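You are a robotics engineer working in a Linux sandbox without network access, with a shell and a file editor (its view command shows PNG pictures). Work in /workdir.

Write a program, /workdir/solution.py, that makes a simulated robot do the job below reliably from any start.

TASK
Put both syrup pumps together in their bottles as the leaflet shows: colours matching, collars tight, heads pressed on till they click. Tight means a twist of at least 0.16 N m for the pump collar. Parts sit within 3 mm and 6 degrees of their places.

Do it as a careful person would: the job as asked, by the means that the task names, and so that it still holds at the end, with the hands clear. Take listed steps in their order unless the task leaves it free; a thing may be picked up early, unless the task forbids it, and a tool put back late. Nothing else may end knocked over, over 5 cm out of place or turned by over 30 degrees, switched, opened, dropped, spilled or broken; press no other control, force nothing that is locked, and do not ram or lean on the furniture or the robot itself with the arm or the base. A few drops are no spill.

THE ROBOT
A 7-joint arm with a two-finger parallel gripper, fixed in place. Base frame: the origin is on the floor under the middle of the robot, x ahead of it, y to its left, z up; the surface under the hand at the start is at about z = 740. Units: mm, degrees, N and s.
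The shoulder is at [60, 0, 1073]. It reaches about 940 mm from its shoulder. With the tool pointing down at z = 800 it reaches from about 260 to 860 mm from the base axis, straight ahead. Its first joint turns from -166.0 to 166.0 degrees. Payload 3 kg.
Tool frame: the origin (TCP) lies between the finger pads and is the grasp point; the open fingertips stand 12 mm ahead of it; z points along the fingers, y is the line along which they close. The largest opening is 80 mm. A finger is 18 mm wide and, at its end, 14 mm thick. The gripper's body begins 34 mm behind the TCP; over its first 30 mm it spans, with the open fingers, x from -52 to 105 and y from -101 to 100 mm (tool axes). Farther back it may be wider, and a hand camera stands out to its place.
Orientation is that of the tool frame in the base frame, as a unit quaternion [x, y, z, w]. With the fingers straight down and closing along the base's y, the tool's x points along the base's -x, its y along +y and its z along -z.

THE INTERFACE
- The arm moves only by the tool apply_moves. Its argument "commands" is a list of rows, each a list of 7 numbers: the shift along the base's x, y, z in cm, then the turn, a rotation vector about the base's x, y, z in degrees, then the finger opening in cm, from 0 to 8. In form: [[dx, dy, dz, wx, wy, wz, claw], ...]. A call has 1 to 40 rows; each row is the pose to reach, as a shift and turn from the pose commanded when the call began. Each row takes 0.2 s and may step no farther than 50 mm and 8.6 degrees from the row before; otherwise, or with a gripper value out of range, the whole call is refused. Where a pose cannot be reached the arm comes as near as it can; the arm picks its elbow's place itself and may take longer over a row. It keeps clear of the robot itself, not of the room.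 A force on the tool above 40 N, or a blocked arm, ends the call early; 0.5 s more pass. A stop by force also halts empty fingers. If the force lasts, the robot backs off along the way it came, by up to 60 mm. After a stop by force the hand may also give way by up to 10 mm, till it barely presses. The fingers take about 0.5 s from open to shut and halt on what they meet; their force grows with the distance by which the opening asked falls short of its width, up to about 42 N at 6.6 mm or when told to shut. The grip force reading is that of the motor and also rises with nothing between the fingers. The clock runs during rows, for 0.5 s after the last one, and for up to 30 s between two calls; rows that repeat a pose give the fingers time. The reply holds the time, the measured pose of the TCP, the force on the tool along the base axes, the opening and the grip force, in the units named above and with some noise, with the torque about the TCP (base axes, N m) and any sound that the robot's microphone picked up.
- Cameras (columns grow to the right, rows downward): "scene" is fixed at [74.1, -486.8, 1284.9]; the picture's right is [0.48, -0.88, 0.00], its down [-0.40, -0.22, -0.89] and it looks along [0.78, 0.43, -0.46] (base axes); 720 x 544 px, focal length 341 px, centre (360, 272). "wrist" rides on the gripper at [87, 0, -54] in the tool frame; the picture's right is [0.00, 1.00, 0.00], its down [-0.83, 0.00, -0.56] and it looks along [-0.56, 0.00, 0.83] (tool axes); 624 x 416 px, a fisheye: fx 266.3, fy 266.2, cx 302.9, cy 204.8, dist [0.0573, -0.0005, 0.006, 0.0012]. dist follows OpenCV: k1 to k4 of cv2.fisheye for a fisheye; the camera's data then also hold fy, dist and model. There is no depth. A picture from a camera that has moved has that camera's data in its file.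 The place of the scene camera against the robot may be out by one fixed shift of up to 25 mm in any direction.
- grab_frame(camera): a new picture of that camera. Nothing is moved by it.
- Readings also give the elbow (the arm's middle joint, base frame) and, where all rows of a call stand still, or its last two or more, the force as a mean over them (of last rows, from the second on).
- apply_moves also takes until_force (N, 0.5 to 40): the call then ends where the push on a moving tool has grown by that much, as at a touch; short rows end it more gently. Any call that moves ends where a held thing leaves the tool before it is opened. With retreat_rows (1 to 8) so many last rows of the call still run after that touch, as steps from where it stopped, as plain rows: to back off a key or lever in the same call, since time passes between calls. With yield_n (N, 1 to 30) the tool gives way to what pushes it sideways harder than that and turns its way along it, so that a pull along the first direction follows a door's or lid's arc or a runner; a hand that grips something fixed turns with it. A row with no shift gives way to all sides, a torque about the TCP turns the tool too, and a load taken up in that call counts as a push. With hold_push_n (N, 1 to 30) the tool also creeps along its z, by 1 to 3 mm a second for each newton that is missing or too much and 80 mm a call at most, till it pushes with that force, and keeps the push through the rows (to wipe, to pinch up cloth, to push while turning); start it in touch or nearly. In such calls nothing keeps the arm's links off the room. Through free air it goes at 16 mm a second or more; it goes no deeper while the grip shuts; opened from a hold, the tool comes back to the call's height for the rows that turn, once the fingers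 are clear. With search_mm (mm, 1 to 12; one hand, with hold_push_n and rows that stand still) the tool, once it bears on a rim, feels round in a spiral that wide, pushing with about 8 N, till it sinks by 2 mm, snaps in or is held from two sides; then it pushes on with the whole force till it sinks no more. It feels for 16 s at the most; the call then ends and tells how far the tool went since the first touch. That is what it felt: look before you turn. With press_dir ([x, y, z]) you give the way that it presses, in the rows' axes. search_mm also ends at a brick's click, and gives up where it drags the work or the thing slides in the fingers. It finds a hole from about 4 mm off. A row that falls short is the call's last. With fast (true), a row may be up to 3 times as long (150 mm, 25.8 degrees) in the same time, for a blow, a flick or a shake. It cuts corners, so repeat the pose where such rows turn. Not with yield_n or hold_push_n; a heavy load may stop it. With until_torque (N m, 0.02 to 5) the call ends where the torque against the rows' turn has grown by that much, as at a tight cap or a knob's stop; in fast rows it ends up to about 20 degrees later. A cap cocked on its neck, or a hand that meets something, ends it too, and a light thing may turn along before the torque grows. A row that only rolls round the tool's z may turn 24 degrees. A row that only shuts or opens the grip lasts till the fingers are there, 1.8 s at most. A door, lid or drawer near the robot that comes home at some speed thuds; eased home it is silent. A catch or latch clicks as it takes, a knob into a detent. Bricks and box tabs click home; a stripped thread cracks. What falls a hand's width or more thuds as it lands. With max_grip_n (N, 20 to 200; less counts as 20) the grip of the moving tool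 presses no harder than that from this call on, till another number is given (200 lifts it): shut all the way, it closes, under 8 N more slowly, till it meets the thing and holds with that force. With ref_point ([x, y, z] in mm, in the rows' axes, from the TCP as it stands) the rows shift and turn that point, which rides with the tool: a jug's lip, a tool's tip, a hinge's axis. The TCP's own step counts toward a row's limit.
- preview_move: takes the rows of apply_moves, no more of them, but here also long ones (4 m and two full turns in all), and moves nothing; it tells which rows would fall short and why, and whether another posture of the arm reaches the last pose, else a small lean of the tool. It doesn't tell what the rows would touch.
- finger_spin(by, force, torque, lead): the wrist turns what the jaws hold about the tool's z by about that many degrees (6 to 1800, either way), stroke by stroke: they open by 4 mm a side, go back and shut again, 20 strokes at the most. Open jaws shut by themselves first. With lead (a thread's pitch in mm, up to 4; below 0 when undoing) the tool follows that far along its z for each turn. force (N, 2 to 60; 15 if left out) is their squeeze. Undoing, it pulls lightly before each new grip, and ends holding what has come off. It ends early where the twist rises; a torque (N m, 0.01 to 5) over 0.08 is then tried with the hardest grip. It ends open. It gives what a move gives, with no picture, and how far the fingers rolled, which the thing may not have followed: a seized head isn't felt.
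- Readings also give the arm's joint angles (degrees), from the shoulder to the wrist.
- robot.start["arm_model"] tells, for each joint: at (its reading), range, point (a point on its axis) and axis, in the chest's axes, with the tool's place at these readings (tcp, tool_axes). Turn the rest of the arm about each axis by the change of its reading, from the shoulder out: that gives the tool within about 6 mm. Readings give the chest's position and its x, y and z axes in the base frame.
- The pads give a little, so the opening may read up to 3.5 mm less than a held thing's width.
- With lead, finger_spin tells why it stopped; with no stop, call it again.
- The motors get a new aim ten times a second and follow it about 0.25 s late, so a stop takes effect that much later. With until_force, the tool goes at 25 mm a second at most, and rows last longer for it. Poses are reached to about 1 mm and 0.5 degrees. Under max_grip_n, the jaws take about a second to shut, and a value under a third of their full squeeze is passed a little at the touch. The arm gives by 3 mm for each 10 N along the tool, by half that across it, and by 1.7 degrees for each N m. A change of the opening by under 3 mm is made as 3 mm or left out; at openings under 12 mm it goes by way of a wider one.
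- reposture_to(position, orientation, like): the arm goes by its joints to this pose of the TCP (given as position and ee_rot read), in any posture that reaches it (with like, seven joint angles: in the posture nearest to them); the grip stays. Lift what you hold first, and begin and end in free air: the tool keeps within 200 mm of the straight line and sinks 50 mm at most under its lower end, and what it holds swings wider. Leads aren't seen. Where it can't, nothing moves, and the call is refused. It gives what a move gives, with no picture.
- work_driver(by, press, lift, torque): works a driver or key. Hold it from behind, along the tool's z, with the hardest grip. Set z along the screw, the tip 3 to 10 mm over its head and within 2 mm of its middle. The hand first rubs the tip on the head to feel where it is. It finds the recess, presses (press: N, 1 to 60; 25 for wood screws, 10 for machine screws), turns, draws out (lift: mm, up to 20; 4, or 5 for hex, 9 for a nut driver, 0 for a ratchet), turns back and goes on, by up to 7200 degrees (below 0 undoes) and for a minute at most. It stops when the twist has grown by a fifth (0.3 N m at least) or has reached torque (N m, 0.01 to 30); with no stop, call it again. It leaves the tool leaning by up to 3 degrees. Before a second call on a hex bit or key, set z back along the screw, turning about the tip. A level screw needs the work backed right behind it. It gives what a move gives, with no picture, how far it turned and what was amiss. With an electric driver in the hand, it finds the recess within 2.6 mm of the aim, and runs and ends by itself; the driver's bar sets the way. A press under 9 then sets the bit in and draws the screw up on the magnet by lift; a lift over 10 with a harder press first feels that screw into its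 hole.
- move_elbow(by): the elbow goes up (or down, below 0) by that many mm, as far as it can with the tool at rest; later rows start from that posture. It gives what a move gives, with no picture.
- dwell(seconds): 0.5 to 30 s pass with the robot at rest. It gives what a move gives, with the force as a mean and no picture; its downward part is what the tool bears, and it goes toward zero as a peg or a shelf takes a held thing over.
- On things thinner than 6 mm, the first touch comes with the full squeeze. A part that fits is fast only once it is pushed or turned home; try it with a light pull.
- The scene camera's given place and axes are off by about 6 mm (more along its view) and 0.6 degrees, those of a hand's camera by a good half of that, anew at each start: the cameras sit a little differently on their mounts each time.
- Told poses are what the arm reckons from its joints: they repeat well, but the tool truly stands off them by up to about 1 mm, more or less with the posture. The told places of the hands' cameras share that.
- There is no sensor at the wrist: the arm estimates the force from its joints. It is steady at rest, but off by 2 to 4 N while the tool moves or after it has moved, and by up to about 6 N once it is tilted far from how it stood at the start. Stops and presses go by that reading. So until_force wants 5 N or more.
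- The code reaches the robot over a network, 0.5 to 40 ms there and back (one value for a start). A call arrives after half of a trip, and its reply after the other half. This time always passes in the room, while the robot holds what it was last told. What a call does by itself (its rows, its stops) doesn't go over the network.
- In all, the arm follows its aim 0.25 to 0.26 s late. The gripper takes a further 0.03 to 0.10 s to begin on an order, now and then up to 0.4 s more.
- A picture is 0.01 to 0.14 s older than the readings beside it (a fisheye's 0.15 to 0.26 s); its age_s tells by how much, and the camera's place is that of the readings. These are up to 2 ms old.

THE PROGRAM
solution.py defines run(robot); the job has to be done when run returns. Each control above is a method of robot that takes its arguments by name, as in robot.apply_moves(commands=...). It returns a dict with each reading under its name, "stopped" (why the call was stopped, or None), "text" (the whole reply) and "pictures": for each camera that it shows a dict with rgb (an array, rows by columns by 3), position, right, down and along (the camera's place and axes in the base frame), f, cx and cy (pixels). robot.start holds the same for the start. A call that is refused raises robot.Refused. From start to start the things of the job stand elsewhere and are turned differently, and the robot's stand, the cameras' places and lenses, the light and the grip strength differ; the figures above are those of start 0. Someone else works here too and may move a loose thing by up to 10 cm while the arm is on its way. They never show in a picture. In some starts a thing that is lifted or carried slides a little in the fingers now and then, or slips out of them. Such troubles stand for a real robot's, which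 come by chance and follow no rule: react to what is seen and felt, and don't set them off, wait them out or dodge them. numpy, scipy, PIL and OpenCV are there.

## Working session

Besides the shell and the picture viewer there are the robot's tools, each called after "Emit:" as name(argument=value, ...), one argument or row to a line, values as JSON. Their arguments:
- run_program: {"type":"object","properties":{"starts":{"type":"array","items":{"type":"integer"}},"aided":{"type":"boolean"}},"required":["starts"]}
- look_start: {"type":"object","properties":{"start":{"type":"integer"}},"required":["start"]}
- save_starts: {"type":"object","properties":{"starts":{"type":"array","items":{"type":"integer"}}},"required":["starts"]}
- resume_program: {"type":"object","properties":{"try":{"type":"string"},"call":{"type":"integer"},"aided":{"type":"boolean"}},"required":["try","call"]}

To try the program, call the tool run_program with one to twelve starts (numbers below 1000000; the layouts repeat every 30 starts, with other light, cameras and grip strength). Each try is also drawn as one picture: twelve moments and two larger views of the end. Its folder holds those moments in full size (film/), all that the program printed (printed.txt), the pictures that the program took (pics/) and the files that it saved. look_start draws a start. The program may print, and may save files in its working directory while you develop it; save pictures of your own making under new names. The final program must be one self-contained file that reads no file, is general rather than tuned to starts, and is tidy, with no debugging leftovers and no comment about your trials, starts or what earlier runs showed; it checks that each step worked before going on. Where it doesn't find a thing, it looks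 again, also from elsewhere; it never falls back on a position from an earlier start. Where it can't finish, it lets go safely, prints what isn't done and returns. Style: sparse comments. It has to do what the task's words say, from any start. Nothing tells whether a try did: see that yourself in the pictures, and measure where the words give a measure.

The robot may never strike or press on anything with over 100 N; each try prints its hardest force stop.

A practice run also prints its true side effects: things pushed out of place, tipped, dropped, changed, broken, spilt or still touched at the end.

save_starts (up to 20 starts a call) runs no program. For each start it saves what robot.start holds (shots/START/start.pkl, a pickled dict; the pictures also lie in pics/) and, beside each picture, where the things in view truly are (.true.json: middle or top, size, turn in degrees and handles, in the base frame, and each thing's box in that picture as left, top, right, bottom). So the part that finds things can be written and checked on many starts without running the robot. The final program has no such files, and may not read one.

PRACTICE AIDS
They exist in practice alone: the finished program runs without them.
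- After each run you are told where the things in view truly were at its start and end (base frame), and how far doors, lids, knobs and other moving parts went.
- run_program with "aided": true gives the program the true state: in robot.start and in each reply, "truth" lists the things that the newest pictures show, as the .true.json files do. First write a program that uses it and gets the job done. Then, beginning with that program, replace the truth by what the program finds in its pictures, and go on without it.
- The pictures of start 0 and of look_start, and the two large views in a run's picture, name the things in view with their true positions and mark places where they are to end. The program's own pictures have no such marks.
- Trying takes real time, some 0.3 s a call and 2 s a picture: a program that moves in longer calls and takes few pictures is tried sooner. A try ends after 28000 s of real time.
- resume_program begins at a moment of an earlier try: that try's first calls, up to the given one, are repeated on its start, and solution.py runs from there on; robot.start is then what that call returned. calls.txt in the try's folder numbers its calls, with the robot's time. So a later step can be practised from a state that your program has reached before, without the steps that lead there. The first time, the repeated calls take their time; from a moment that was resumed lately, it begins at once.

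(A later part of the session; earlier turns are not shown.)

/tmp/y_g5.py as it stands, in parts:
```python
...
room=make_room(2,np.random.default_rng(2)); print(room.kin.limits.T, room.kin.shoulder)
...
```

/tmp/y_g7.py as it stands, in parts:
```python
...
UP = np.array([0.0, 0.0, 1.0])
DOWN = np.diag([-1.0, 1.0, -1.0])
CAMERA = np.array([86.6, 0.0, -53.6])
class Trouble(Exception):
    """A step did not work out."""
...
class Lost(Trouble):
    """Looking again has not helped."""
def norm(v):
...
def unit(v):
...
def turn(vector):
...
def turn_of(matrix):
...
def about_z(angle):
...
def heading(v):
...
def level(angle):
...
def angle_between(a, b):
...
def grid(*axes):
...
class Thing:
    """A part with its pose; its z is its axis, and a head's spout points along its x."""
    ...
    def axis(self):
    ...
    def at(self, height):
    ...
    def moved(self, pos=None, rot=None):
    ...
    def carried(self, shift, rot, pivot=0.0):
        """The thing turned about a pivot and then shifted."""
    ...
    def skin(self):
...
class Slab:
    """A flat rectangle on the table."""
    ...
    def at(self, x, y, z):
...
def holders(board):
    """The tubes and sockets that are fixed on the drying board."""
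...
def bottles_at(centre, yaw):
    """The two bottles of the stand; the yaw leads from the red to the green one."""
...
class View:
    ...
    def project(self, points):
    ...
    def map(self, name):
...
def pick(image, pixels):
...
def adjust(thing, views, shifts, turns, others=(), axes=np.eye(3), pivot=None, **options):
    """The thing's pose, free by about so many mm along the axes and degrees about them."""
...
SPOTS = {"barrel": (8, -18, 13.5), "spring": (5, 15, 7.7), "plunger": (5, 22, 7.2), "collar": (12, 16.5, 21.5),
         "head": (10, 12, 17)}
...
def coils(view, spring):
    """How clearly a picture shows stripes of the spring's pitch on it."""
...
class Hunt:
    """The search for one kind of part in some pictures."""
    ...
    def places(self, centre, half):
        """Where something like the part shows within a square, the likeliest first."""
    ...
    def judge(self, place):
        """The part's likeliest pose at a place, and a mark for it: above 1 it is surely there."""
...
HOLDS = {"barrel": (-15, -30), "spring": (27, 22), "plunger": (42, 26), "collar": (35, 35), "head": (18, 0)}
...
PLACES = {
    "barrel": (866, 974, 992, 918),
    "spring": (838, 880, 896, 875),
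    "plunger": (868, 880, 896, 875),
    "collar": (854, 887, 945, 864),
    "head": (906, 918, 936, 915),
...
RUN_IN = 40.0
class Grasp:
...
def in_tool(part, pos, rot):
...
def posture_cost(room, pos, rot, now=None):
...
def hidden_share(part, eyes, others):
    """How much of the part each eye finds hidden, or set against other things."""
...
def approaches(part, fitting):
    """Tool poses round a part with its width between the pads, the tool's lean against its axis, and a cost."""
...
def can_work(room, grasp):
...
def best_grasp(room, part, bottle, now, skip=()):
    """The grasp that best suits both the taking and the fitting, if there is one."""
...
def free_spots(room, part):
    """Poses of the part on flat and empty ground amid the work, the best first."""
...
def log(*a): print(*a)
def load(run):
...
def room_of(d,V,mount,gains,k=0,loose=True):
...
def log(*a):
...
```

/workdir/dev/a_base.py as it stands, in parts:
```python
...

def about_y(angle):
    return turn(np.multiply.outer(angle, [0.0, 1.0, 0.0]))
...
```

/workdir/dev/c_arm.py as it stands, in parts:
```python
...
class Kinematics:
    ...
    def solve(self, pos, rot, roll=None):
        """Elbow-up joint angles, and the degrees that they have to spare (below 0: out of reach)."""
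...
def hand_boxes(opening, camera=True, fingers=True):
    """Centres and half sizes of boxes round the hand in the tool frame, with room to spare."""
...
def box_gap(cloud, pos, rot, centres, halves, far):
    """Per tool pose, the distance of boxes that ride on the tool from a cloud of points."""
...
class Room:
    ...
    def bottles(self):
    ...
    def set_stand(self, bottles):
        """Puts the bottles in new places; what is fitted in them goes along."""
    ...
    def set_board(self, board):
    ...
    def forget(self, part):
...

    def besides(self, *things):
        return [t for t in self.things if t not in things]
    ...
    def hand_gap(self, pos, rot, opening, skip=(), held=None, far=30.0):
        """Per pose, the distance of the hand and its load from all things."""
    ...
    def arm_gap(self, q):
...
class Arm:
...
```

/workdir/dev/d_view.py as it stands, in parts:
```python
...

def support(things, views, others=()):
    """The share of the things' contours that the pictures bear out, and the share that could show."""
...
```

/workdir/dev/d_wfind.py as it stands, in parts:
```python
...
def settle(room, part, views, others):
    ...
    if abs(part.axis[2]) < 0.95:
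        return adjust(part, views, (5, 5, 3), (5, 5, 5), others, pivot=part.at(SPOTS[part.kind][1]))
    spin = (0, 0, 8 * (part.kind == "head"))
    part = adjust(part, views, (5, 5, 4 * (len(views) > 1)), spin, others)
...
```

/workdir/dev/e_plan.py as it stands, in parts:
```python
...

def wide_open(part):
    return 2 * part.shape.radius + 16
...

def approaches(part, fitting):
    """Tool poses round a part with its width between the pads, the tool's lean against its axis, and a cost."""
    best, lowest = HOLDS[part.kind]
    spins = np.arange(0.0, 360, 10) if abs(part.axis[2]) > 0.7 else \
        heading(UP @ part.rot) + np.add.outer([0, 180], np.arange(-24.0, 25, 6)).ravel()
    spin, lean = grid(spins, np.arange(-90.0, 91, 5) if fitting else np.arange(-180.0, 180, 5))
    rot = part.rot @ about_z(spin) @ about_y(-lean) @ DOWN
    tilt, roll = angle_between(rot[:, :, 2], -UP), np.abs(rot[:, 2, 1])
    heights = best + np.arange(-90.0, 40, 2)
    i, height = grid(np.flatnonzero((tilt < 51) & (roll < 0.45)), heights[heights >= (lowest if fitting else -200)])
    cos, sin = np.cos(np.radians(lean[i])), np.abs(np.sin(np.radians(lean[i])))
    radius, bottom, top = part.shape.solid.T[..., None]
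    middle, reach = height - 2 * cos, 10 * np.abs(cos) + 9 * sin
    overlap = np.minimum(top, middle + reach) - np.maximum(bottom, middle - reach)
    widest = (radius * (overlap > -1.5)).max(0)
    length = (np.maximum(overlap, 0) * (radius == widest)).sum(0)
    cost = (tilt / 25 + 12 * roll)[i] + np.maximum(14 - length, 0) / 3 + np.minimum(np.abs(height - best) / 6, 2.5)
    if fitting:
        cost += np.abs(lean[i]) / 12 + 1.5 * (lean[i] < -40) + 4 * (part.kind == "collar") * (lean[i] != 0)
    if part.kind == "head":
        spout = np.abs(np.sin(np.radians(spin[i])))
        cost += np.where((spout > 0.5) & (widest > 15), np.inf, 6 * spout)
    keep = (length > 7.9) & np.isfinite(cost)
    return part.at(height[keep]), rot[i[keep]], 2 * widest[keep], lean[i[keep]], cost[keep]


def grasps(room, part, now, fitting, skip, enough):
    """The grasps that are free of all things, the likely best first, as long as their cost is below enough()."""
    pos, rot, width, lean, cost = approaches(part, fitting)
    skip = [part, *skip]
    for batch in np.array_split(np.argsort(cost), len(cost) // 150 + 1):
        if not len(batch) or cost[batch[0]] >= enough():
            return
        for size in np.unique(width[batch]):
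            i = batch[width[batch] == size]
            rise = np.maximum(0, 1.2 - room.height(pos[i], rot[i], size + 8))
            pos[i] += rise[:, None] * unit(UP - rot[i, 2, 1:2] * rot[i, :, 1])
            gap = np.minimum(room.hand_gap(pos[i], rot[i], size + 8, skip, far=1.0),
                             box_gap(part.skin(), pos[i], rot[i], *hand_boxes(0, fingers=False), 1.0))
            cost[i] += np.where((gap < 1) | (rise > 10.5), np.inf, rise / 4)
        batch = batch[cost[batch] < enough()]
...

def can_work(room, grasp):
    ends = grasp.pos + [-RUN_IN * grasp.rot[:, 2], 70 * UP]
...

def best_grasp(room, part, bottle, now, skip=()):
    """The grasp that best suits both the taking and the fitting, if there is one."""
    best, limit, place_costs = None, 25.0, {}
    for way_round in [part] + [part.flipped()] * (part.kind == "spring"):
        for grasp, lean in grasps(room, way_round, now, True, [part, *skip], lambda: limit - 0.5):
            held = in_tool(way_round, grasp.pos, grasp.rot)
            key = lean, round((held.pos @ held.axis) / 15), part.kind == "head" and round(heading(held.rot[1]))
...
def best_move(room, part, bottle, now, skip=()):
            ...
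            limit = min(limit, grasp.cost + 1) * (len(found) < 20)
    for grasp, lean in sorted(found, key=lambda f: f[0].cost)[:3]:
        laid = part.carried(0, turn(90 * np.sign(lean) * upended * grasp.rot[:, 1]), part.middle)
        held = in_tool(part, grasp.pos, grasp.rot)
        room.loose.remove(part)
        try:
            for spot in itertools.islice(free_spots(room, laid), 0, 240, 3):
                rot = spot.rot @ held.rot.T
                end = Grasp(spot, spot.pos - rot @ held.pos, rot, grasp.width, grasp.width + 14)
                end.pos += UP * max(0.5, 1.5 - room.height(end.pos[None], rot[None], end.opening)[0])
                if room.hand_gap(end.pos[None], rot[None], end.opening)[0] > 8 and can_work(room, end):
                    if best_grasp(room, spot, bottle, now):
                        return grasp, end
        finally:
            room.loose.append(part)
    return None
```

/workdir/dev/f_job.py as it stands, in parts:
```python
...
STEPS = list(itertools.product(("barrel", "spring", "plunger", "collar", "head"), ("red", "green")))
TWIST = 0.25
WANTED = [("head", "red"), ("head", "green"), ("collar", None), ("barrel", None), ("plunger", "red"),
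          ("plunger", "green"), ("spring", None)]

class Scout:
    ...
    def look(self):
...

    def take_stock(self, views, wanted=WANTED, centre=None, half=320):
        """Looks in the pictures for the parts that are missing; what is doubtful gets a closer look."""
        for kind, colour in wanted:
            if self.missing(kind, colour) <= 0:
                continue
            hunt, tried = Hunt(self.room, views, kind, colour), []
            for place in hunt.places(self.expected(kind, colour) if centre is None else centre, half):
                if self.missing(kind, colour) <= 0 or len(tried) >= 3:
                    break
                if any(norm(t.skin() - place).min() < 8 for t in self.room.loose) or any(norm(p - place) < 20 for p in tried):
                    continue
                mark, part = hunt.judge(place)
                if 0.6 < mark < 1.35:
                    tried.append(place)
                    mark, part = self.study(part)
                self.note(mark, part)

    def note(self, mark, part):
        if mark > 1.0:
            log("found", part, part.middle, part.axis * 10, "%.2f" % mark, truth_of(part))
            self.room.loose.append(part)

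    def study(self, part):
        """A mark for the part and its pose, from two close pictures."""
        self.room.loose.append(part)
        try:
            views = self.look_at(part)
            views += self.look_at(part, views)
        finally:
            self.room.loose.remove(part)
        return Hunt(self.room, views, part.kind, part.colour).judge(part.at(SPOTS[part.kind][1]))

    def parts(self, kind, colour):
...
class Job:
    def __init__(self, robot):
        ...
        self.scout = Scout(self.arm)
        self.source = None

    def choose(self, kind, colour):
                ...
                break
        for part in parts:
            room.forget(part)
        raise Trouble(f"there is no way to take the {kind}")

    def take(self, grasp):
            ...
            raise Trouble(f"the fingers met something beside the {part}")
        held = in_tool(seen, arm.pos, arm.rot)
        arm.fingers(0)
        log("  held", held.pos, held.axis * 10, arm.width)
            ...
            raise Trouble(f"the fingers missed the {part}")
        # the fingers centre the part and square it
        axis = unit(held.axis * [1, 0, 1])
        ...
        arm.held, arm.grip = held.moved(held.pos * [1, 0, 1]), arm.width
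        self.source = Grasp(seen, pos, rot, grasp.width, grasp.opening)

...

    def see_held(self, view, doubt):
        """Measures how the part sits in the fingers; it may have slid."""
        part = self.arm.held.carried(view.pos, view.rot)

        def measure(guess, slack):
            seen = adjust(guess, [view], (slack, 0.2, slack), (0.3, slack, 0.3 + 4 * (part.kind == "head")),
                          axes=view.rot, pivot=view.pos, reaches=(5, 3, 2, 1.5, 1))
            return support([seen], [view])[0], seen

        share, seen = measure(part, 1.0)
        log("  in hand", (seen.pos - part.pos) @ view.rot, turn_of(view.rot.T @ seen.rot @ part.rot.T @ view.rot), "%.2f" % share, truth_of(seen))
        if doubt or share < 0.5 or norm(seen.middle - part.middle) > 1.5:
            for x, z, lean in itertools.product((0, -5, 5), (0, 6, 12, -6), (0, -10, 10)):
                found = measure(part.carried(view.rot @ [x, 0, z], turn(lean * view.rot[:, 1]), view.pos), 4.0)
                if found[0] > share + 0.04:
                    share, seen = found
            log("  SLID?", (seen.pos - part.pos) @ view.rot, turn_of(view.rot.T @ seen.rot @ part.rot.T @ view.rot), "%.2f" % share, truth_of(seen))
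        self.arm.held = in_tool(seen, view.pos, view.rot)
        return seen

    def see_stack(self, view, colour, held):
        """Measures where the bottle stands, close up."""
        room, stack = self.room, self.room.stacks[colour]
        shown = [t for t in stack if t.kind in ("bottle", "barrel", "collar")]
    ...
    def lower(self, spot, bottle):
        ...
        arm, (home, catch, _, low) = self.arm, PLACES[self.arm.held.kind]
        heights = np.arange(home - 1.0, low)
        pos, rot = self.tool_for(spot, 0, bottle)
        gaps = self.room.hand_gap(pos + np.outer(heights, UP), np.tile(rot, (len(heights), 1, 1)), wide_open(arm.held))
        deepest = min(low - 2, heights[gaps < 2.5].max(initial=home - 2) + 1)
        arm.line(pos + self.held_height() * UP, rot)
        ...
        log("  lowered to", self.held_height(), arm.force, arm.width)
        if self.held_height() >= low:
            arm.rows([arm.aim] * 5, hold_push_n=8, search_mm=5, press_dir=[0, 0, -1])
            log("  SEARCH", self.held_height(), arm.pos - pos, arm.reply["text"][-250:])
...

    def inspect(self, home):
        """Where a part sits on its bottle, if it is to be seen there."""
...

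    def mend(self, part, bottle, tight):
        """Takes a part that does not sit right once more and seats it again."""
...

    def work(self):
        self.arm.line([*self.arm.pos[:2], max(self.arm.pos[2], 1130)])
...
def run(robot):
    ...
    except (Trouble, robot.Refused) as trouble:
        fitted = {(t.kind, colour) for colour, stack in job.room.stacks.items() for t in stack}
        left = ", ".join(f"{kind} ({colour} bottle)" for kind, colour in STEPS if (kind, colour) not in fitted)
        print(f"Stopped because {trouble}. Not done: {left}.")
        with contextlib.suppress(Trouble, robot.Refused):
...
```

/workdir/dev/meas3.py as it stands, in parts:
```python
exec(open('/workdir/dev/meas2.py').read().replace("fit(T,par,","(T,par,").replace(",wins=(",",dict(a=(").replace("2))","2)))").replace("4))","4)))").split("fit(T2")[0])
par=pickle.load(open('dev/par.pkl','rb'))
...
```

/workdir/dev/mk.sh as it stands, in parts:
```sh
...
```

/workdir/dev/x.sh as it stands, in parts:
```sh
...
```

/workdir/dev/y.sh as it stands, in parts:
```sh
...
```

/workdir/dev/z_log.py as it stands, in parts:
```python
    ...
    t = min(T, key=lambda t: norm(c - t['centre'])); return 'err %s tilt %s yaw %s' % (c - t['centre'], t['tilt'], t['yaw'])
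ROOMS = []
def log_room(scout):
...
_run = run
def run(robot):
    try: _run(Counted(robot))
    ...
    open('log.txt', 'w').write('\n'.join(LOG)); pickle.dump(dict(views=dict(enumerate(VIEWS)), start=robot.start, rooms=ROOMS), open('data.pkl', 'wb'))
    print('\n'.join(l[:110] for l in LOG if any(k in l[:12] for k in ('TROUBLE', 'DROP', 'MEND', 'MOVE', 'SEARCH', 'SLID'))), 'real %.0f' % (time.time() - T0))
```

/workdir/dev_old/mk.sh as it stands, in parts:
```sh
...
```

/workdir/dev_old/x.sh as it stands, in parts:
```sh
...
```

```bash
cd /workdir && cat > dev/ed.py <<'E'
def sub(f,a,b):
    f='/workdir/dev/'+f+'.py'; s=open(f).read(); assert s.count(a)==1,(f,s.count(a),a); open(f,'w').write(s.replace(a,b))
def between(f,a,b,new):
    """replace from the start of a up to (not including) b"""
    f='/workdir/dev/'+f+'.py'; s=open(f).read(); assert s.count(a)==1,(f,s.count(a),a); i=s.index(a); j=s.index(b,i+1) if b else len(s); open(f,'w').write(s[:i]+new+s[j:])
E
cd dev && python - <<'E'
from ed import *
sub('a_base','''def about_y(angle):''','''def turn_onto(a, b):
    return turn(angle_between(a, b) * unit(np.cross(a, b)))


def about_x(angle):
    return turn(np.multiply.outer(angle, [1.0, 0.0, 0.0]))


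def about_y(angle):''')
sub('e_plan','''def wide_open(part):''','''def gripped(part, pos, rot):
    """The part in the tool frame, once the fingers have squared and centred it."""
    held = in_tool(part, pos, rot)
    held = held.carried(0, turn_onto(held.axis, held.axis * [1, 0, 1]), held.at(-held.pos @ held.axis))
    return held.moved(held.pos * [1, 0, 1])


def wide_open(part):''')
between('e_plan','def approaches(','def can_work','''def approaches(part, fitting):
    """Tool poses round a part: its width there, the room it needs, the tool's lean against its axis, and a cost."""
    best, lowest = HOLDS[part.kind]
    slim = part.shape.radius < 17
    spins = np.arange(0.0, 360, 7.5) if abs(part.axis[2]) > 0.7 else \\
        heading(UP @ part.rot) + np.add.outer([0, 180], np.arange(-24.0, 25, 6)).ravel()
    spin, skew, lean = grid(spins, (0.0, -9, 9, -18, 18) if slim else [0.0],
                            np.arange(-90.0, 91, 5) if fitting else np.arange(-180.0, 180, 5))
    rot = part.rot @ about_z(spin) @ about_x(skew) @ about_y(-lean) @ DOWN
    tilt, roll = angle_between(rot[:, :, 2], -UP), np.abs(rot[:, 2, 1])
    heights = best + np.arange(-90.0, 40, 2)
    i, height = grid(np.flatnonzero((tilt < 51) & (roll < 0.45)), heights[heights >= (lowest if fitting else -200)])
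    cos, sin = np.cos(np.radians(lean[i])), np.abs(np.sin(np.radians(lean[i])))
    radius, bottom, top = part.shape.solid.T[..., None]
    middle, reach = height - 2 * cos, 10 * np.abs(cos) + 9 * sin
    overlap = np.minimum(top, middle + reach) - np.maximum(bottom, middle - reach)
    widest = (radius * (overlap > -1.5)).max(0)
    length = (np.maximum(overlap, 0) * (radius == widest)).sum(0)
    cost = (tilt / 25 + 12 * roll + np.abs(skew) / 3)[i] + np.maximum(14 - length, 0) / 3
    cost += np.minimum(np.abs(height - best) / 6, 2.5)
    if fitting:
        cost += np.abs(lean[i]) / 12 + 1.5 * (lean[i] < -40) + 4 * (part.kind == "collar") * (lean[i] != 0)
    if part.kind == "head":
        spout = np.abs(np.sin(np.radians(spin[i])))
        cost += np.where((spout > 0.5) & (widest > 15), np.inf, 6 * spout)
    keep = (length > 7.9) & np.isfinite(cost)
    i, width = i[keep], 2 * widest[keep]
    return part.at(height[keep]), rot[i], width, width + np.abs(skew[i]) / 2.6, lean[i], cost[keep]


def grasps(room, part, now, fitting, skip, enough):
    """The grasps that are free of all things, the likely best first, as long as their cost is below enough()."""
    pos, rot, width, span, lean, cost = approaches(part, fitting)
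    skip = [part, *skip]
    cloud = room.points(skip)
    for batch in np.array_split(np.argsort(cost), len(cost) // 250 + 1):
        if not len(batch) or cost[batch[0]] >= enough():
            return
        for size in np.unique(span[batch]):
            i = batch[span[batch] == size]
            rise = np.maximum(0, 1.2 - room.height(pos[i], rot[i], size + 8))
            pos[i] += rise[:, None] * unit(UP - rot[i, 2, 1:2] * rot[i, :, 1])
            cost[i] += np.where(rise > 10.5, np.inf, rise / 4)
            for points, boxes in ((cloud, hand_boxes(size + 8)), (part.skin(), hand_boxes(0, fingers=False))):
                i = i[cost[i] < enough()]
                if len(i):
                    cost[i[box_gap(points, pos[i], rot[i], *boxes, 1.0) < 1]] = np.inf
        batch = batch[cost[batch] < enough()]
        if not len(batch):
            continue
        cost[batch] += posture_cost(room, pos[batch], rot[batch], now)
        cost[batch] += 3 * hidden_share(part, pos[batch] + rot[batch] @ (CAMERA - RUN_IN * UP), room.besides(*skip))
        for i, spare in itertools.product(batch[np.argsort(cost[batch])], (9, 6.5, 4)):
            grasp = Grasp(part, pos[i], rot[i], width[i], span[i] + 2 * spare)
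            grasp.cost = cost[i] + (9 - spare) / 2
            if grasp.cost >= enough():
                continue
            way = pos[i] + np.vstack([np.outer([0, -13, -26, -RUN_IN], rot[i, :, 2]), np.outer([20, 45, 70], UP)])
            rots = np.tile(rot[i], (len(way), 1, 1))
            gap = box_gap(cloud, way, rots, *hand_boxes(grasp.opening), 8.0).min()
            grasp.cost += (8 - gap) ** 2 / 10
            if gap > 1 and grasp.cost < enough() and room.height(way[:1], rots[:1], grasp.opening)[0] > 0.5:
                yield grasp, lean[i]


''')
sub('e_plan','held = in_tool(way_round, grasp.pos, grasp.rot)','held = gripped(way_round, grasp.pos, grasp.rot)')
between('e_plan','    for grasp, lean in sorted(found, key=lambda f: f[0].cost)[:3]:',None,'''    for grasp, lean in sorted(found, key=lambda f: f[0].cost)[:3]:
        laid = part.carried(0, turn(90 * np.sign(lean) * upended * grasp.rot[:, 1]), part.middle)
        held, ends = gripped(part, grasp.pos, grasp.rot), []
        with room.without(part):
            for spot in itertools.islice(free_spots(room, laid), 0, 500, 7):
                rot = spot.rot @ held.rot.T
                end = Grasp(spot, spot.pos - rot @ held.pos, rot, grasp.width, grasp.width + 14)
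                end.pos += UP * max(0.5, 1.5 - room.height(end.pos[None], rot[None], end.opening)[0])
                if room.hand_gap(end.pos[None], rot[None], end.opening)[0] > 8 and can_work(room, end):
                    then = best_grasp(room, spot, bottle, now, limit=min([22] + [e.cost for e in ends]))
                    if then:
                        end.cost = then.cost
                        ends.append(end)
                if ends and ends[-1].cost < 13:
                    break
        if ends:
            return grasp, ends[-1]
    return None


''')
sub('e_plan','def best_grasp(room, part, bottle, now, skip=()):','def best_grasp(room, part, bottle, now, skip=(), limit=25.0):')
sub('e_plan','best, limit, place_costs = None, 25.0, {}','best, place_costs = None, {}')
sub('c_arm','''    def besides(self''','''    @contextlib.contextmanager
    def without(self, part):
        self.loose.remove(part)
        try:
            yield
        finally:
            self.loose.append(part)

    def besides(self''')
E
cd ..; (timeout 570 dev/y.sh g7 1 25 > /tmp/o1.txt 2>&1 &) ; sleep 1; timeout 560 dev/y.sh g7 2 25 > /tmp/o2.txt 2>&1; sleep 10; cat /tmp/o1.txt /tmp/o2.txt
```

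```text
1  6 b 7/ 60 MOVE2,7 s 1/  0 s 1/ -5 p 0/  0 p 0/  0
7  8 b14/ 85 MOVE16,7 s 0/  0 s 1/  0 p 0/  0 p11/ 65
8 13 b10/-70 MOVE13,7(11s) s 2/-20 s 7/ 10 p 0/  0 p 0/  0
9  1 b12/ 60 b14/ 60 s 0/  0 s 0/  0 MOVE5,10 p13/-75
11 18 b13/ 70 b20/ 85 s 0/  0 s 3/-15 p15/ 80 p 9/ 35(9s)
14  5 b10/ 55 MOVE4,10 s 0/  0 s 0/  0 p 2/ 15 p20/ 90
16 28 b15/ 65 b21/-90 s 0/  0 s 8/ 60 p 0/  0 MOVE5,9
20 14 b16/-90 MOVE15,8(10s) s 0/  0 s 1/ -5 p 0/  0 p 0/  0
22 18 b10/ 70 b11/ 55 s 4/-15 s 6/-25 MOVE19,9 p18/ 50
24 24 b19/ 80 MOVE5,7 s 1/  0 s 2/  0 p16/-75 p 0/  0
{('barrel', 'ok'): 44, ('spring', 'ok'): 50, ('plunger', 'ok'): 47, ('barrel', 'move'): 6, ('plunger', 'move'): 3}
0 25 b14/ 80 MOVE9,10(8s) s 0/  0 s12/ 60 p 0/  0 p 0/  0
1  6 b16/ 55 MOVE11,7(8s) s 2/  0 s 1/  0 p 0/  0 p 0/  0
3 21 b14/-85 MOVE12,8 s 3/-20 s13/ 80 p 0/  0 p 0/  0
4 15 b24/ 65 b10/ 55 s10/ 75 FAILs[-76. -94.]r765L p16/-90 p 0/  0
8 13 b22/ 40 MOVE4,6 s 0/ -5 s 1/-10 p 0/  0 p 0/  0
11  9 b10/ 55 MOVE9,7 s 0/  0 s12/ 15 p 2/ 15 p 0/  0
13  2 b15/ 85 MOVE11,8(8s) s 0/  0 s 0/  0 p 0/  5 p13/ 70
16 14 b 7/ 55 MOVE16,8(12s) s 0/ -5 s 1/ -5 p 0/  0 p 0/  5
17 15 MOVE23,10(20s) MOVE7,7 s 2/  0 s 4/-30 p 2/ 15 p 0/  5
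19  8 b14/ 75 MOVE19,7(12s) s 0/  0 s 2/  0 p 0/  0 p 0/  0
21 20 b18/ 55 MOVE4,6 s 0/  0 s 0/  0 p 0/  0 p10/ 75
22  8 b12/ 75 FAILb[185.  45.]r923L(9s) s 1/  0 s 2/  0 p 0/  0 p 0/  0
24 15 b14/ 75 MOVE6,7 s 0/  0 s 9/ 10 p 0/  0 p 0/  0
{('barrel', 'ok'): 37, ('barrel', 'move'): 12, ('spring', 'ok'): 49, ('plunger', 'ok'): 50, ('spring', 'fail'): 1, ('barrel', 'fail'): 1}
```

```bash
cd /workdir/dev && python - <<'E'
from ed import *
sub('d_view','''def support(things, views, others=()):''','''def likeliest(guesses, views, shifts, turns, others=(), **options):
    """The support and the pose of the guess that adjusts best; the first clear one is taken."""
    best = (-1, None)
    for guess in guesses:
        thing = adjust(guess, views, shifts, turns, others, **options)
        best = max(best, (support([thing], views, others)[0], thing), key=lambda f: f[0])
        if best[0] > 0.8:
            break
    return best


def support(things, views, others=()):''')
sub('d_wfind','''        return adjust(part, views, (5, 5, 3), (5, 5, 5), others, pivot=part.at(SPOTS[part.kind][1]))
''','''        options = dict(shifts=(5, 5, 3), turns=(5, 5, 5), others=others, pivot=part.at(SPOTS[part.kind][1]))
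        part = adjust(part, views, **options)
        slides = (0, -6, 6, -12, 12, -18, 18)[:7 if part.kind == "barrel" else 3]
        return likeliest([part.moved(part.at(s)) for s in slides], views, reaches=(4, 2.5, 1.5, 1), **options)[1]
''')
between('f_job','    def take_stock(','    def study(','''    def take_stock(self, views, wanted=WANTED, centre=None, half=320):
        """Looks in the pictures for the parts that are missing."""
        for kind, colour in wanted:
            middle, tried = self.expected(kind, colour) if centre is None else centre, []
            while self.missing(kind, colour) > 0:
                if not self.find(Hunt(self.room, views, kind, colour), middle, half, tried):
                    break

    def find(self, hunt, centre, half, tried):
        """Notes one more part if it can; what is doubtful gets a closer look."""
        doubtful = []
        for place in hunt.places(centre, half)[:6]:
            if all(norm(p - place) > 20 for p in tried):
                mark, part = hunt.judge(place)
                if self.note(mark, part, SURE):
                    return True
                if mark > 0.6:
                    doubtful.append((mark, place, part))
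        for _, place, part in sorted(doubtful, key=lambda f: -f[0]):
            if len(tried) < 3 and all(norm(p - place) > 20 for p in tried):
                tried.append(place)
                if self.note(*self.study(part)):
                    return True
        return False

    def note(self, mark, part, least=LIKELY):
        if mark > least:
            log("found", part, part.middle, part.axis * 10, "%.2f" % mark, truth_of(part))
            self.room.loose.append(part)
        return mark > least

''')
sub('f_job','TWIST = 0.25\n','TWIST = 0.25\nSURE, LIKELY = 1.35, 1.12\n')
sub('f_job','''        held = in_tool(seen, arm.pos, arm.rot)
        arm.fingers(0)''','''        held = gripped(seen, arm.pos, arm.rot)
        arm.fingers(0)''')
between('f_job','        # the fingers centre the part and square it','        self.source = ','''        arm.held, arm.grip = held, arm.width
''')
sub('f_job','self.source = Grasp(seen, pos, rot, grasp.width, grasp.opening)','self.source = Grasp(held.carried(pos, rot), pos, rot, grasp.width, grasp.opening)')
between('f_job','    def see_held(','    def see_stack(','''    def see_held(self, view, doubt):
        """Measures how the part sits in the fingers; it may have slid."""
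        part = self.arm.held.carried(view.pos, view.rot)
        spring, spin = part.kind == "spring", 0.3 + 4 * (part.kind == "head")

        def measure(guess, slack):
            seen = adjust(guess, [view], (slack, 0.2, slack), (0.3, slack, spin), axes=view.rot, pivot=view.pos,
                          reaches=(5, 3, 2, 1.5, 1))
            return support([seen], [view])[0] + (coils(view, seen) / 2 if spring else 0), seen

        share, seen = measure(part, 1.0)
        log("  in hand", (seen.pos - part.pos) @ view.rot, turn_of(view.rot.T @ seen.rot @ part.rot.T @ view.rot), "%.2f" % share, truth_of(seen), 'nominal', truth_of(part))
        log_held(part)
        if doubt or (not spring and (share < 0.75 or norm(seen.middle - part.middle) > 1.5)):
            share += 0.06
            for x, z, lean in itertools.product((0, -6, 6), (0, 6, 12, -6), (0, -10, 10)):
                guess = part.carried(view.rot @ [x, 0, z], turn(lean * view.rot[:, 1]), view.pos)
                share, seen = max((share, seen), measure(guess, 4.0), key=lambda f: f[0])
            log("  SLID?", (seen.pos - part.pos) @ view.rot, turn_of(view.rot.T @ seen.rot @ part.rot.T @ view.rot), "%.2f" % share, truth_of(seen))
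        self.arm.held = in_tool(seen, view.pos, view.rot)
        return seen

''')
between('f_job','    def inspect(','    def mend(','''    def inspect(self, home, colour):
        """Where a part sits on its bottle, if it is to be seen there; a spring has to be out of sight."""
        view, others = self.scout.look(), [t for t in self.room.things if t.kind != "spring"]
        if home.kind == "spring":
            barrel = self.room.stacks[colour][1]
            share = likeliest([barrel], [view], (1, 1, 1), (0.5, 0.5, 0), self.room.besides(barrel))[0]
            log("  inspect spring %.2f" % share, truth_of(home))
            return home if share > 0.5 else None
        turns = {"plunger": (3, 3, 0), "head": (1, 1, 6)}.get(home.kind, (0.5, 0.5, 0))
        guesses = [home.moved(home.at(rise)) for rise in (0, 6, 12, 19, 26, 34, 42)]
        share, seen = likeliest(guesses, [view], (0.5, 0.5, 3), turns, others, pivot=home.pos)
        log("  inspect", home, seen.pos - home.pos, turn_of(seen.rot @ home.rot.T), "%.2f" % share, truth_of(seen))
        return seen if share > 0.42 else None

    def fit(self, kind, colour):
        arm, room = self.arm, self.room
        self.take(self.choose(kind, colour))
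        bottle = room.stacks[colour][0]
        home = Thing(kind, [*bottle.pos[:2], PLACES[kind][0]], bottle.rot, arm.held.colour)
        self.lift()
        try:
            self.insert(colour)
            fast = self.seat()
        except Dropped:
            if norm((arm.pos - bottle.pos)[:2]) > 50:
                raise
            fast = False
            self.let_go(wide_open(home))
        for _ in range(4):
            seen = self.inspect(home, colour)
            if seen and kind == "spring" and not fast:
                self.scout.take_stock(self.scout.look_round(bottle.pos, [960] * 4), [(kind, None)], bottle.pos)
                seen = seen if self.scout.missing(kind, None) else None
            if seen is None:
                room.forget(home)
                raise Trouble(f"the {home} is not on its bottle")
            askew = kind == "head" and abs(turn_of(seen.rot @ home.rot.T)[2]) > 4
            if abs(seen.pos - home.pos)[2] < 2.2 and not askew and (fast or kind not in ("collar", "head")):
                room.stacks[colour].append(home)
                return
            log("  MEND")
            fast = self.mend(seen, bottle, fast)
        raise Lost(f"the {home} does not sit right")

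''')
sub('f_job','''        heights = np.arange(home - 1.0, low)
''','''        heights = np.arange(home - (7.0 if arm.held.kind == "plunger" else 1.0), low)
''')
sub('f_job','heights[gaps < 2.5].max(initial=home - 2) + 1)','heights[gaps < 2.5].max(initial=heights[0] - 1) + 1)')
sub('f_job','''        if self.held_height() >= low:
''','''        if arm.held.kind == "plunger" and self.held_height() < home - 5:
            self.room.stacks[bottle.colour].pop()
            arm.shift(45 * UP, step=15)
            raise Trouble("there is no spring under the plunger")
        if self.held_height() >= low:
''')
between('f_job','    def work(','def run(','''    def left(self):
        """The steps that are still to do."""
        return [(kind, colour) for kind, colour in STEPS
                if not any(t.kind == kind for t in self.room.stacks.get(colour, ()))]

    def work(self):
        self.arm.line([*self.arm.pos[:2], max(self.arm.pos[2], 1130)])
        self.scout.survey()
        failed = []
        while self.left():
            step = self.left()[0]
            log("##", *step, self.arm.reply["clock"], "call", CALLS[0])
            try:
                self.fit(*step)
            except Trouble as trouble:
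                log("TROUBLE", trouble)
                failed.append(step)
                if isinstance(trouble, Lost) or failed.count(step) > 5:
                    raise
                self.recover()
                if isinstance(trouble, Moved):
                    self.scout.survey()


''')
between('f_job','        fitted = {(t.kind, colour) for colour','        print(f"Stopped','''        left = ", ".join(f"{kind} ({colour} bottle)" for kind, colour in job.left())
''')
sub('f_job','''        for part in parts:
            room.forget(part)
        raise Trouble(f"there is no way to take the {kind}")''','''        raise Lost(f"there is no way to take the {kind}")''')
sub('z_log','ROOMS = []','''def log_held(p): VIEWS[-1]['held'] = (p.kind, p.pos, p.rot, p.colour)
ROOMS = []''')
sub('z_log',"'SEARCH', 'SLID')","'SEARCH')")
E
cd ..; dev/mk.sh; cat > dev/t6.py <<'E'
d,V,mount,gains=load('runs/012_start7'); room=room_of(d,V,mount,gains)
room.loose.pop(5)
for ids in ((3,4,5,6,7,8,9,10,11,12,13),(26,27)):
    t=time.time(); h=Hunt(room,[V[i] for i in ids],'barrel',None); P=h.places(room.board.centre,320); print(P,time.time()-t)
    for p in P[:3]: h.judge(p); print(time.time()-t)
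for i,c in ((33,'red'),(36,'green'),(16,'red'),(30,'green')):
    b=Thing('barrel',room.stacks[c][0].pos); print(i,likeliest([b],[V[i]],(1,1,1),(.5,.5,0),room.things)[0])
d,V,mount,gains=load('runs/012_start0'); room=room_of(d,V,mount,gains)
sp=room.loose[-1]; room.loose=[t for t in room.loose if t.kind!='barrel' and (t.kind!='spring' or t is sp)]
t=time.time(); best_grasp(room,sp,room.bottles[1],None); print(time.time()-t)
E
dev/x.sh t6
```

```text
1738 solution.py
[array([ 512.7, -414.3,  756.5]), array([541.9, -55.9, 757.5]), array([521.6,  12.1, 751.5]), array([ 543.9, -360.5,  762.5]), array([518.4,  19.1, 751.5]), array([626. ,  -6.2, 751.5]), array([ 372.9, -129.8,  753.5]), array([556. , -55.8, 757.5]), array([617.4, -52.8, 751.5]), array([ 441.5, -128.1,  753.5])] 10.347821712493896
     judge barrel [ 535.2 -388.4  761.1] [-6.1 -7.8 -1.1] 0.63 1.45
11.497673273086548
     judge barrel [536.7 -42.5 755. ] [ 4.2 -9.   0.9] 0.39 0.62
13.169430017471313
     judge barrel [515.5  20.6 748. ] [ 4.1 -9.1 -0.1] 0.50 0.72
14.804994344711304
[array([ 516.1, -411.1,  756.5]), array([ 547.3, -354.8,  762.5]), array([ 645.6, -413.2,  753.5]), array([ 715.3, -413.7,  753.5]), array([ 403.2, -136.5,  753.5]), array([ 448.9, -266.9,  753.5]), array([ 425. , -199.1,  753.5]), array([ 450.3, -368. ,  753.5])] 2.4986445903778076
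     judge barrel [ 534.9 -388.2  761.5] [-6.1 -7.8 -1. ] 0.84 1.77
2.950810432434082
     judge barrel [ 527.  -383.2  761.2] [6.2 7.8 0.9] 0.51 0.87
3.7300994396209717
     judge barrel [ 602.7 -404.   754.9] [ 9.9 -1.4 -0.6] 0.26 0.47
4.486312627792358
33 0.70544916
36 0.8181617
16 0.7030199
30 0.78449935
3.3590080738067627
```

```bash
cd /workdir; cat > dev/t6.py <<'E'
d,V,mount,gains=load('runs/012_start7'); room=room_of(d,V,mount,gains)
def clutter(view,barrel):
    light=view.map('light'); fine=cv2.GaussianBlur(light,(0,0),0.8)-cv2.GaussianBlur(light,(0,0),2.5)
    r,a=grid(np.arange(1,7.1,1),np.arange(0,360,10.)); return pick(fine,view.project(barrel.at(14)+r[:,None]*level(a))).std()
for i,c in ((33,'red'),(36,'green'),(16,'red'),(30,'green'),(32,'red')):
    b=Thing('barrel',room.stacks[c][0].pos); print(i,'%.3f'%clutter(V[i],b))
d,V,mount,gains=load('runs/012_start0'); room=room_of(d,V,mount,gains)
sp=room.loose[-1]; room.loose=[t for t in room.loose if t.kind!='barrel' and (t.kind!='spring' or t is sp)]
pos,rot,width,span,lean,cost=approaches(sp,True); print(len(pos))
g=np.zeros(len(pos))
for s in np.unique(span): g[span==s]=room.hand_gap(pos[span==s],rot[span==s],s+8,[sp],far=8.)
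for i in np.argsort(-g)[:12]:
    q,spare=room.kin.solve(pos[i][None],rot[i][None]); c,h=hand_boxes(span[i]+8)
    per=[box_gap(room.points([sp]),pos[i][None],rot[i][None],c[k:k+1],h[k:k+1],20.)[0] for k in range(len(c))]
    print(pos[i],rot[i][:,2]*10,rot[i][:,0]*10,lean[i],span[i].round(),'gap %.1f'%g[i],'cost %.1f'%cost[i],spare,room.arm_gap(q),np.array(per))
E
dev/x.sh t6
```

```text
33 0.179
36 0.075
16 0.021
30 0.012
32 0.039
34176
[ 521.2 -228.   782. ] [ 5.  -1.  -8.6] [-7.9 -4.7 -4. ] 25.0 22.0 gap -0.1 cost 14.8 [6.6] [-53.7] [ 1.4  4.8  6.8 20.  20.  -0.1  8.9  6.5 13.2  7.7 10.3]
[ 521.2 -228.   782. ] [ 5.  -1.  -8.6] [7.9 4.7 4. ] -25.0 22.0 gap -0.1 cost 14.8 [-14.9] [-53.7] [ 1.4  4.8 20.  18.5 20.   8.9 -0.1 13.2  6.5 10.3  7.7]
[ 521.2 -228.   778. ] [ 5.  -1.  -8.6] [7.9 4.7 4. ] -25.0 22.0 gap -0.1 cost 13.3 [-15.3] [-57.6] [ 1.4  3.2 20.  15.7 20.   8.8 -0.1 13.1  6.5 10.4  7.7]
[ 521.2 -228.   778. ] [ 5.  -1.  -8.6] [-7.9 -4.7 -4. ] 25.0 22.0 gap -0.1 cost 13.3 [6.1] [-57.3] [ 1.4  3.2  3.4 20.  20.  -0.1  8.8  6.5 13.1  7.7 10.4]
[ 521.2 -228.   780. ] [ 4.4 -0.8 -8.9] [-7.6 -5.6 -3.3] 20.0 22.0 gap -0.4 cost 13.3 [12.7] [-44.6] [-0.4  1.8  3.7 20.  20.   1.3  7.3  7.7 11.1  8.4  8.1]
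[ 521.2 -228.   780. ] [ 4.4 -0.8 -8.9] [7.6 5.6 3.3] -20.0 22.0 gap -0.4 cost 13.3 [-9.4] [-44.4] [-0.4  1.8 20.  16.9 20.   7.3  1.3 11.1  7.7  8.1  8.4]
[ 521.2 -228.   784. ] [ 4.4 -0.8 -8.9] [-7.6 -5.6 -3.3] 20.0 22.0 gap -0.4 cost 15.3 [13.1] [-42.7] [-0.4  3.1  7.3 20.  20.   1.3  7.3  7.7 11.1  8.4  8.1]
[ 521.2 -228.   784. ] [ 4.4 -0.8 -8.9] [7.6 5.6 3.3] -20.0 22.0 gap -0.4 cost 15.3 [-9.6] [-42.6] [-0.4  3.1 20.  19.1 20.   7.3  1.3 11.1  7.7  8.1  8.4]
[ 521.2 -228.   782. ] [ 4.4 -0.8 -8.9] [7.6 5.6 3.3] -20.0 22.0 gap -0.5 cost 14.3 [-9.5] [-43.6] [-0.5  2.5 20.  17.5 20.   7.6  0.7 11.   8.3  8.6  7.8]
[ 521.2 -228.   782. ] [ 4.4 -0.8 -8.9] [-7.6 -5.6 -3.3] 20.0 22.0 gap -0.5 cost 14.3 [12.9] [-43.8] [-0.5  2.5  5.5 20.  20.   0.7  7.6  8.3 11.   7.8  8.6]
[ 521.2 -228.   776. ] [ 5.  -1.  -8.6] [-7.9 -4.7 -4. ] 25.0 22.0 gap -0.6 cost 13.0 [5.9] [-58.6] [-0.2  2.4  1.6 20.  20.  -0.6  9.   7.3 12.9  7.  10. ]
[ 521.2 -228.   776. ] [ 5.  -1.  -8.6] [7.9 4.7 4. ] -25.0 22.0 gap -0.6 cost 13.0 [-15.4] [-59.1] [-0.2  2.4 20.  14.9 20.   9.  -0.6 12.9  7.3 10.   7. ]
```

```bash
cd /workdir; cat > dev/t6.py <<'E'
d,V,mount,gains=load('runs/012_start0'); room=room_of(d,V,mount,gains)
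sp=room.loose[-1]; room.loose=[t for t in room.loose if t.kind!='barrel' and (t.kind!='spring' or t is sp)]
rng=np.random.default_rng(0); N=40000
spin,skew,lean,h,x=rng.uniform(0,360,N),rng.uniform(-22,22,N),rng.uniform(-35,35,N),rng.uniform(26,36,N),rng.uniform(-5,5,N)
rot=about_z(spin)@about_x(skew)@about_y(-lean)@DOWN; pos=sp.at(h)+x[:,None]*rot[:,:,0]
g=room.hand_gap(pos,rot,15.4+8+4,[sp],far=8.)
I=np.argsort(-g)[:1500]; q,spare=room.kin.solve(pos[I],rot[I]); ag=room.arm_gap(q)
for i,s,a in [z for z in zip(I,spare,ag) if z[1]>3 and z[2]>-10][:14]:
    c,hh=hand_boxes(27.4)
    per=[box_gap(room.points([sp]),pos[i][None],rot[i][None],c[k:k+1],hh[k:k+1],20.)[0] for k in range(len(c))]
    print(np.array([spin[i],skew[i],lean[i],h[i],x[i]]),'gap %.1f'%g[i],'spare %d arm %d'%(s,a),np.array(per))
E
dev/x.sh t6; ls start0/pics; cat dev/hand.py | head -30
```

```text
[239.2   9.2 -20.2  34.2  -3.1] gap 1.1 spare 41 arm -3 [ 1.6  2.  20.  19.3 20.   1.1  7.4  6.  15.8  6.6 13.6]
[240.4  11.7 -20.4  34.9  -3.5] gap 1.0 spare 41 arm -4 [ 1.3  4.  20.  19.4 20.   1.   7.6  6.  16.2  6.7 14.4]
[234.9  14.1 -16.   33.9  -4.4] gap 0.8 spare 40 arm -1 [ 0.8  1.8 20.  16.8 20.   3.7  6.8  7.3 14.7  7.6 14.3]
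[ 61.9 -14.3  18.6  28.2   4.6] gap 0.7 spare 42 arm -2 [ 1.1  0.7  3.6 20.  20.   7.4  2.3 14.9  6.4 14.8  7.1]
[245.   12.9 -22.1  34.3  -4.3] gap 0.6 spare 42 arm -4 [ 2.3  2.6 16.6 20.  20.   0.6  8.2  5.8 17.8  6.7 15.7]
[233.5  12.8 -22.2  34.2  -0.6] gap 0.4 spare 41 arm 0 [ 0.4  2.3 20.  20.  20.   1.4  5.3  5.9 13.7  6.6 12.7]
[240.5  13.  -19.7  32.1  -2.1] gap 0.3 spare 41 arm -2 [ 0.3  4.1 20.  18.4 20.   0.4  7.4  4.9 16.   5.6 14.7]
[ 54.8 -11.7  14.8  27.5   4.7] gap 0.3 spare 40 arm -7 [ 0.4  0.5  0.3 20.  20.   6.9  4.4 14.4  7.4 14.   7.4]
[ 60.4 -11.6  21.2  35.9   1.7] gap 0.2 spare 41 arm -3 [ 0.5  4.8 11.3 20.  20.   6.7  0.2 16.   5.1 14.4  5.7]
[ 59.6 -11.3  22.5  32.3   4.6] gap 0.1 spare 42 arm -5 [ 0.5  0.1  8.4 20.  20.   8.3  2.3 15.8  7.4 15.4  7.9]
[237.3  13.9 -17.   30.9  -3.7] gap 0.1 spare 41 arm -1 [ 0.1  0.4 20.  16.3 20.   2.3  6.5  6.1 15.3  6.4 13.6]
[245.   18.9 -22.7  35.   -2.8] gap 0.1 spare 42 arm -1 [ 0.1  0.4 17.4 20.  20.   0.1  7.4  4.7 16.3  5.8 16.6]
[57.9 -7.8 23.3 35.1 -0.4] gap 0.1 spare 42 arm 0 [ 0.1  1.  10.9 20.  20.   6.6  0.1 15.2  5.3 12.8  5.2]
[232.8  11.2 -20.8  35.9   0.1] gap -0.0 spare 41 arm 0 [-0.   4.1 20.  20.  20.   1.3  4.3  5.9 13.8  5.3 11.8]
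000_scene.json
000_scene.png
000_wrist.json
000_wrist.png
import pickle,cv2,numpy as np
exec(open('dev/lib0.py').read())
B=Rx(27)
P={'s0':([450,360,1100],B@DOWN,0),'s1':([450,360,1100],B@Rz(90)@DOWN,1),'s2':([450,360,1100],B@Rz(90)@DOWN,1),'s3':([450,360,1100],B@Rz(-90)@DOWN,1),'s4':([480,360,1170],Rx(100)@DOWN,2),'s5':([480,400,1140],Rx(120)@DOWN,2)}
out=[]
for n,(p,R,m) in P.items():
    d=pickle.load(open(f'runs/005_start16/{n}.pkl','rb'))['pictures']['scene']
    u,v=np.meshgrid(np.arange(-160,160,.5),np.arange(-270,50,.5) if m<2 else np.arange(-160,160,.5))
    L=[np.stack([u,0*u,v],-1),np.stack([0*u,u,v],-1),np.stack([u,v,0*u-50],-1)][m]
    W=L@R.T+p-d['position']
    x=W@d['right']/(W@d['along'])*d['f']+d['cx']; y=W@d['down']/(W@d['along'])*d['f']+d['cy']
    im=cv2.remap(d['rgb'][:,:,::-1],x.astype('f4'),y.astype('f4'),cv2.INTER_CUBIC)
    for k in range(-150,151,50):
        c=int((k+160)*2); im[::4,c]=(0,255,255); cv2.putText(im,str(k),(c,12),0,.4,(0,0,255))
    v0=v[0,0]
    for k in range(-250,151,50):
        c=int((k-v0)*2)
        if 0<=c<640: im[c,::4]=(0,255,255); cv2.putText(im,str(k),(0,c),0,.4,(0,0,255))
    out.append(im)
cv2.imwrite('v.jpg',np.vstack([np.hstack(out[:3]),np.hstack(out[3:])]))
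```

```bash
cd /workdir; cat > dev/mkroom.py <<'E'
# prints code that presets a job's room from a logged run: python dev/mkroom.py 012_start7
import pickle,sys,numpy as np
r=pickle.load(open('runs/'+sys.argv[1]+'/data.pkl','rb'))['rooms'][0]
def L(x): return [L(y) for y in x] if isinstance(x,(tuple,list)) else np.round(x,4).tolist() if isinstance(x,(np.ndarray,np.floating)) else x
print('R=',{k:L(v) for k,v in r.items()})
print('''def preset(job):
    room=job.room; job.scout.mount[:]=R['mount']; job.scout.gains[:]=R['gains']
    room.set_stand(bottles_at(*R['stand'])); room.set_board(Slab(*R['board'])); room.tray=Slab(*R['tray']); room.leaflet=Slab(*R['leaflet'])
    room.loose=[Thing(*t) for t in R['loose']]''')
E
(python dev/mkroom.py 012_start0; cat <<'E'
def _run(robot):
    job=Job(robot); preset(job); arm,room=job.arm,job.room
    room.loose.append(Thing('barrel',[589,-347,764],about_z(26)@about_y(85)))
    arm.line([*arm.pos[:2],1130]); arm.fingers(2)
    tube=room.holders[1]; print(tube.pos)
    # hand's long axis along base y, on the robot's side of the tube
    for side,y,ss in ((1,45,(8,15,18,21,24,27)),(1,85,(8,15,18,21)),(-1,85,(15,18,21)),(1,110,(-15,))):
        rot=DOWN if side>0 else about_z(-180)@DOWN
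        for s in ss:
            p=np.array([tube.pos[0]-15.5-s,tube.pos[1]-y,800.])
            if s==ss[0]: arm.travel(p+60*UP,rot)
            arm.line(p,rot)
            st=arm.line(p-36*UP,step=1.2,until_force=6)
            print(side,'y',y,'s %.1f'%(tube.pos[0]-15.5-arm.pos[0]),'z %.1f'%(arm.pos[2]-824),arm.force,bool(st))
            arm.line(p,rot)
        arm.line(p+60*UP)
E
) > /tmp/m4.py; dev/mk.sh /tmp/m4.py
```

```text
1759 solution.py
```

Emit:
run_program(
  starts=[0],
  aided=true,
)

```text
start 0: the program ran to its end; ended at 82 s after 36 calls; force stops 0; side effects: none; picture: runs/013_start0/film.png
truly, at the start (base frame, mm): syrup stand middle [650.0, 58.0, 803.0], turned -21.0 degrees; pump barrel middle [549.0, -368.0, 761.0], turned 116.0 degrees; pump spring middle [632.0, -247.0, 764.0], turned -24.0 degrees; red plunger middle [687.0, -160.0, 774.0], turned 178.0 degrees; pump barrel middle [581.0, -288.0, 761.0], turned -145.0 degrees; pump spring middle [522.0, -228.0, 764.0], turned 158.0 degrees; green plunger middle [766.0, -262.0, 774.0], turned -46.0 degrees; pump collar middle [670.0, 280.0, 760.0], turned 90.0 degrees; red pump head middle [555.0, 380.0, 756.0], turned 90.0 degrees; pump collar middle [670.0, 380.0, 760.0], turned 90.0 degrees; green pump head middle [555.0, 280.0, 756.0], turned 90.0 degrees; syrup pump leaflet middle [342.0, 27.0, 873.0], turned 89.0 degrees; pump tray middle [610.0, 330.0, 746.0], turned 90.0 degrees
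truly, at the end (base frame, mm): syrup stand middle [650.0, 58.0, 803.0], turned -21.0 degrees; pump barrel middle [548.0, -367.0, 760.0], turned 116.0 degrees; pump spring middle [632.0, -247.0, 764.0], turned -24.0 degrees; red plunger middle [687.0, -160.0, 774.0], turned 178.0 degrees; pump barrel middle [581.0, -288.0, 761.0], turned -145.0 degrees; pump spring middle [522.0, -228.0, 764.0], turned 158.0 degrees; green plunger middle [766.0, -262.0, 774.0], turned -46.0 degrees; pump collar middle [670.0, 280.0, 760.0], turned 90.0 degrees; red pump head middle [555.0, 380.0, 756.0], turned 90.0 degrees; pump collar middle [670.0, 380.0, 760.0], turned 90.0 degrees; green pump head middle [555.0, 280.0, 756.0], turned 90.0 degrees; drying board middle [623.0, -261.0, 782.0], turned 89.0 degrees
[ 541.4 -310.   749. ]
1 y 45 s 7.5 z -34.7 [-0.7 -0.8  2.7] True
1 y 45 s 14.8 z -35.3 [0.7 0.1 0.8] True
1 y 45 s 18.4 z -60.2 [1.1 0.2 1.7] False
1 y 45 s 21.0 z -60.3 [-0.8 -0.2  1.3] False
1 y 45 s 24.0 z -60.1 [ 0.8 -0.4  2.1] False
1 y 45 s 27.1 z -59.4 [0.1 0.8 0.2] False
1 y 85 s 8.0 z -35.3 [0.8 0.1 0. ] True
1 y 85 s 14.9 z -34.7 [-0.1 -1.6  2. ] True
1 y 85 s 18.2 z -53.0 [ 0.  -0.1  1.5] True
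1 y 85 s 21.2 z -53.6 [-0.9 -0.9  1.3] True
Traceback (most recent call last):
  File "solution.py", line 1734, in run
    try: _run(Counted(robot))
         ~~~~^^^^^^^^^^^^^^^^
  File "solution.py", line 1754, in _run
    if s==ss[0]: arm.travel(p+60*UP,rot)
                 ~~~~~~~~~~^^^^^^^^^^^^^
  File "solution.py", line 531, in travel
    raise Unreachable("a place is out of reach")
<run_path>.Unreachable: a place is out of reach

 real 83
```

```bash
cd /workdir; (python dev/mkroom.py 012_start7; cat <<'E'
def _run(robot):
    job=Job(robot); preset(job); arm,room=job.arm,job.room
    arm.line([*arm.pos[:2],1130]); arm.fingers(2)
    tube=room.holders[0]; print(tube.pos,room.holders[1].pos)
    def probe(rot,local,sx):
        # the rim point on side sx of the tube is brought down onto a point of the hand
        rim=tube.pos+[15.5*sx,0,75]; p=rim-rot@local
        if norm(turn_of(arm.rot@rot.T))>2: arm.shift(60*UP); arm.travel(p+60*UP,rot)
        arm.line(p+(22)*UP,rot)
        end=p-14*UP; end[2]+=max(0,2-room.height(end[None],rot[None],2)[0])
        st=arm.line(end,step=1.2,until_force=6)
        print(local,'->',(rim-arm.pos)@arm.rot,bool(st),arm.force)
        arm.line(p+22*UP,rot)
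    for x in (14,17,20,24): probe(DOWN,np.array([x,50,-44.]),1)
    for lean in (-25,):
        for z in (-45,-62,-80): probe(about_y(lean)@DOWN,np.array([22,50,z]),1)
    for x in (-16.5,): probe(DOWN,np.array([x,50,-44.]),-1)
    for lean in (25,):
        for z in (-45,-62,-80): probe(about_y(lean)@DOWN,np.array([-22,50,z]),-1)
    arm.shift(60*UP)
E
) > /tmp/m4.py; dev/mk.sh /tmp/m4.py
```

```text
1763 solution.py
```

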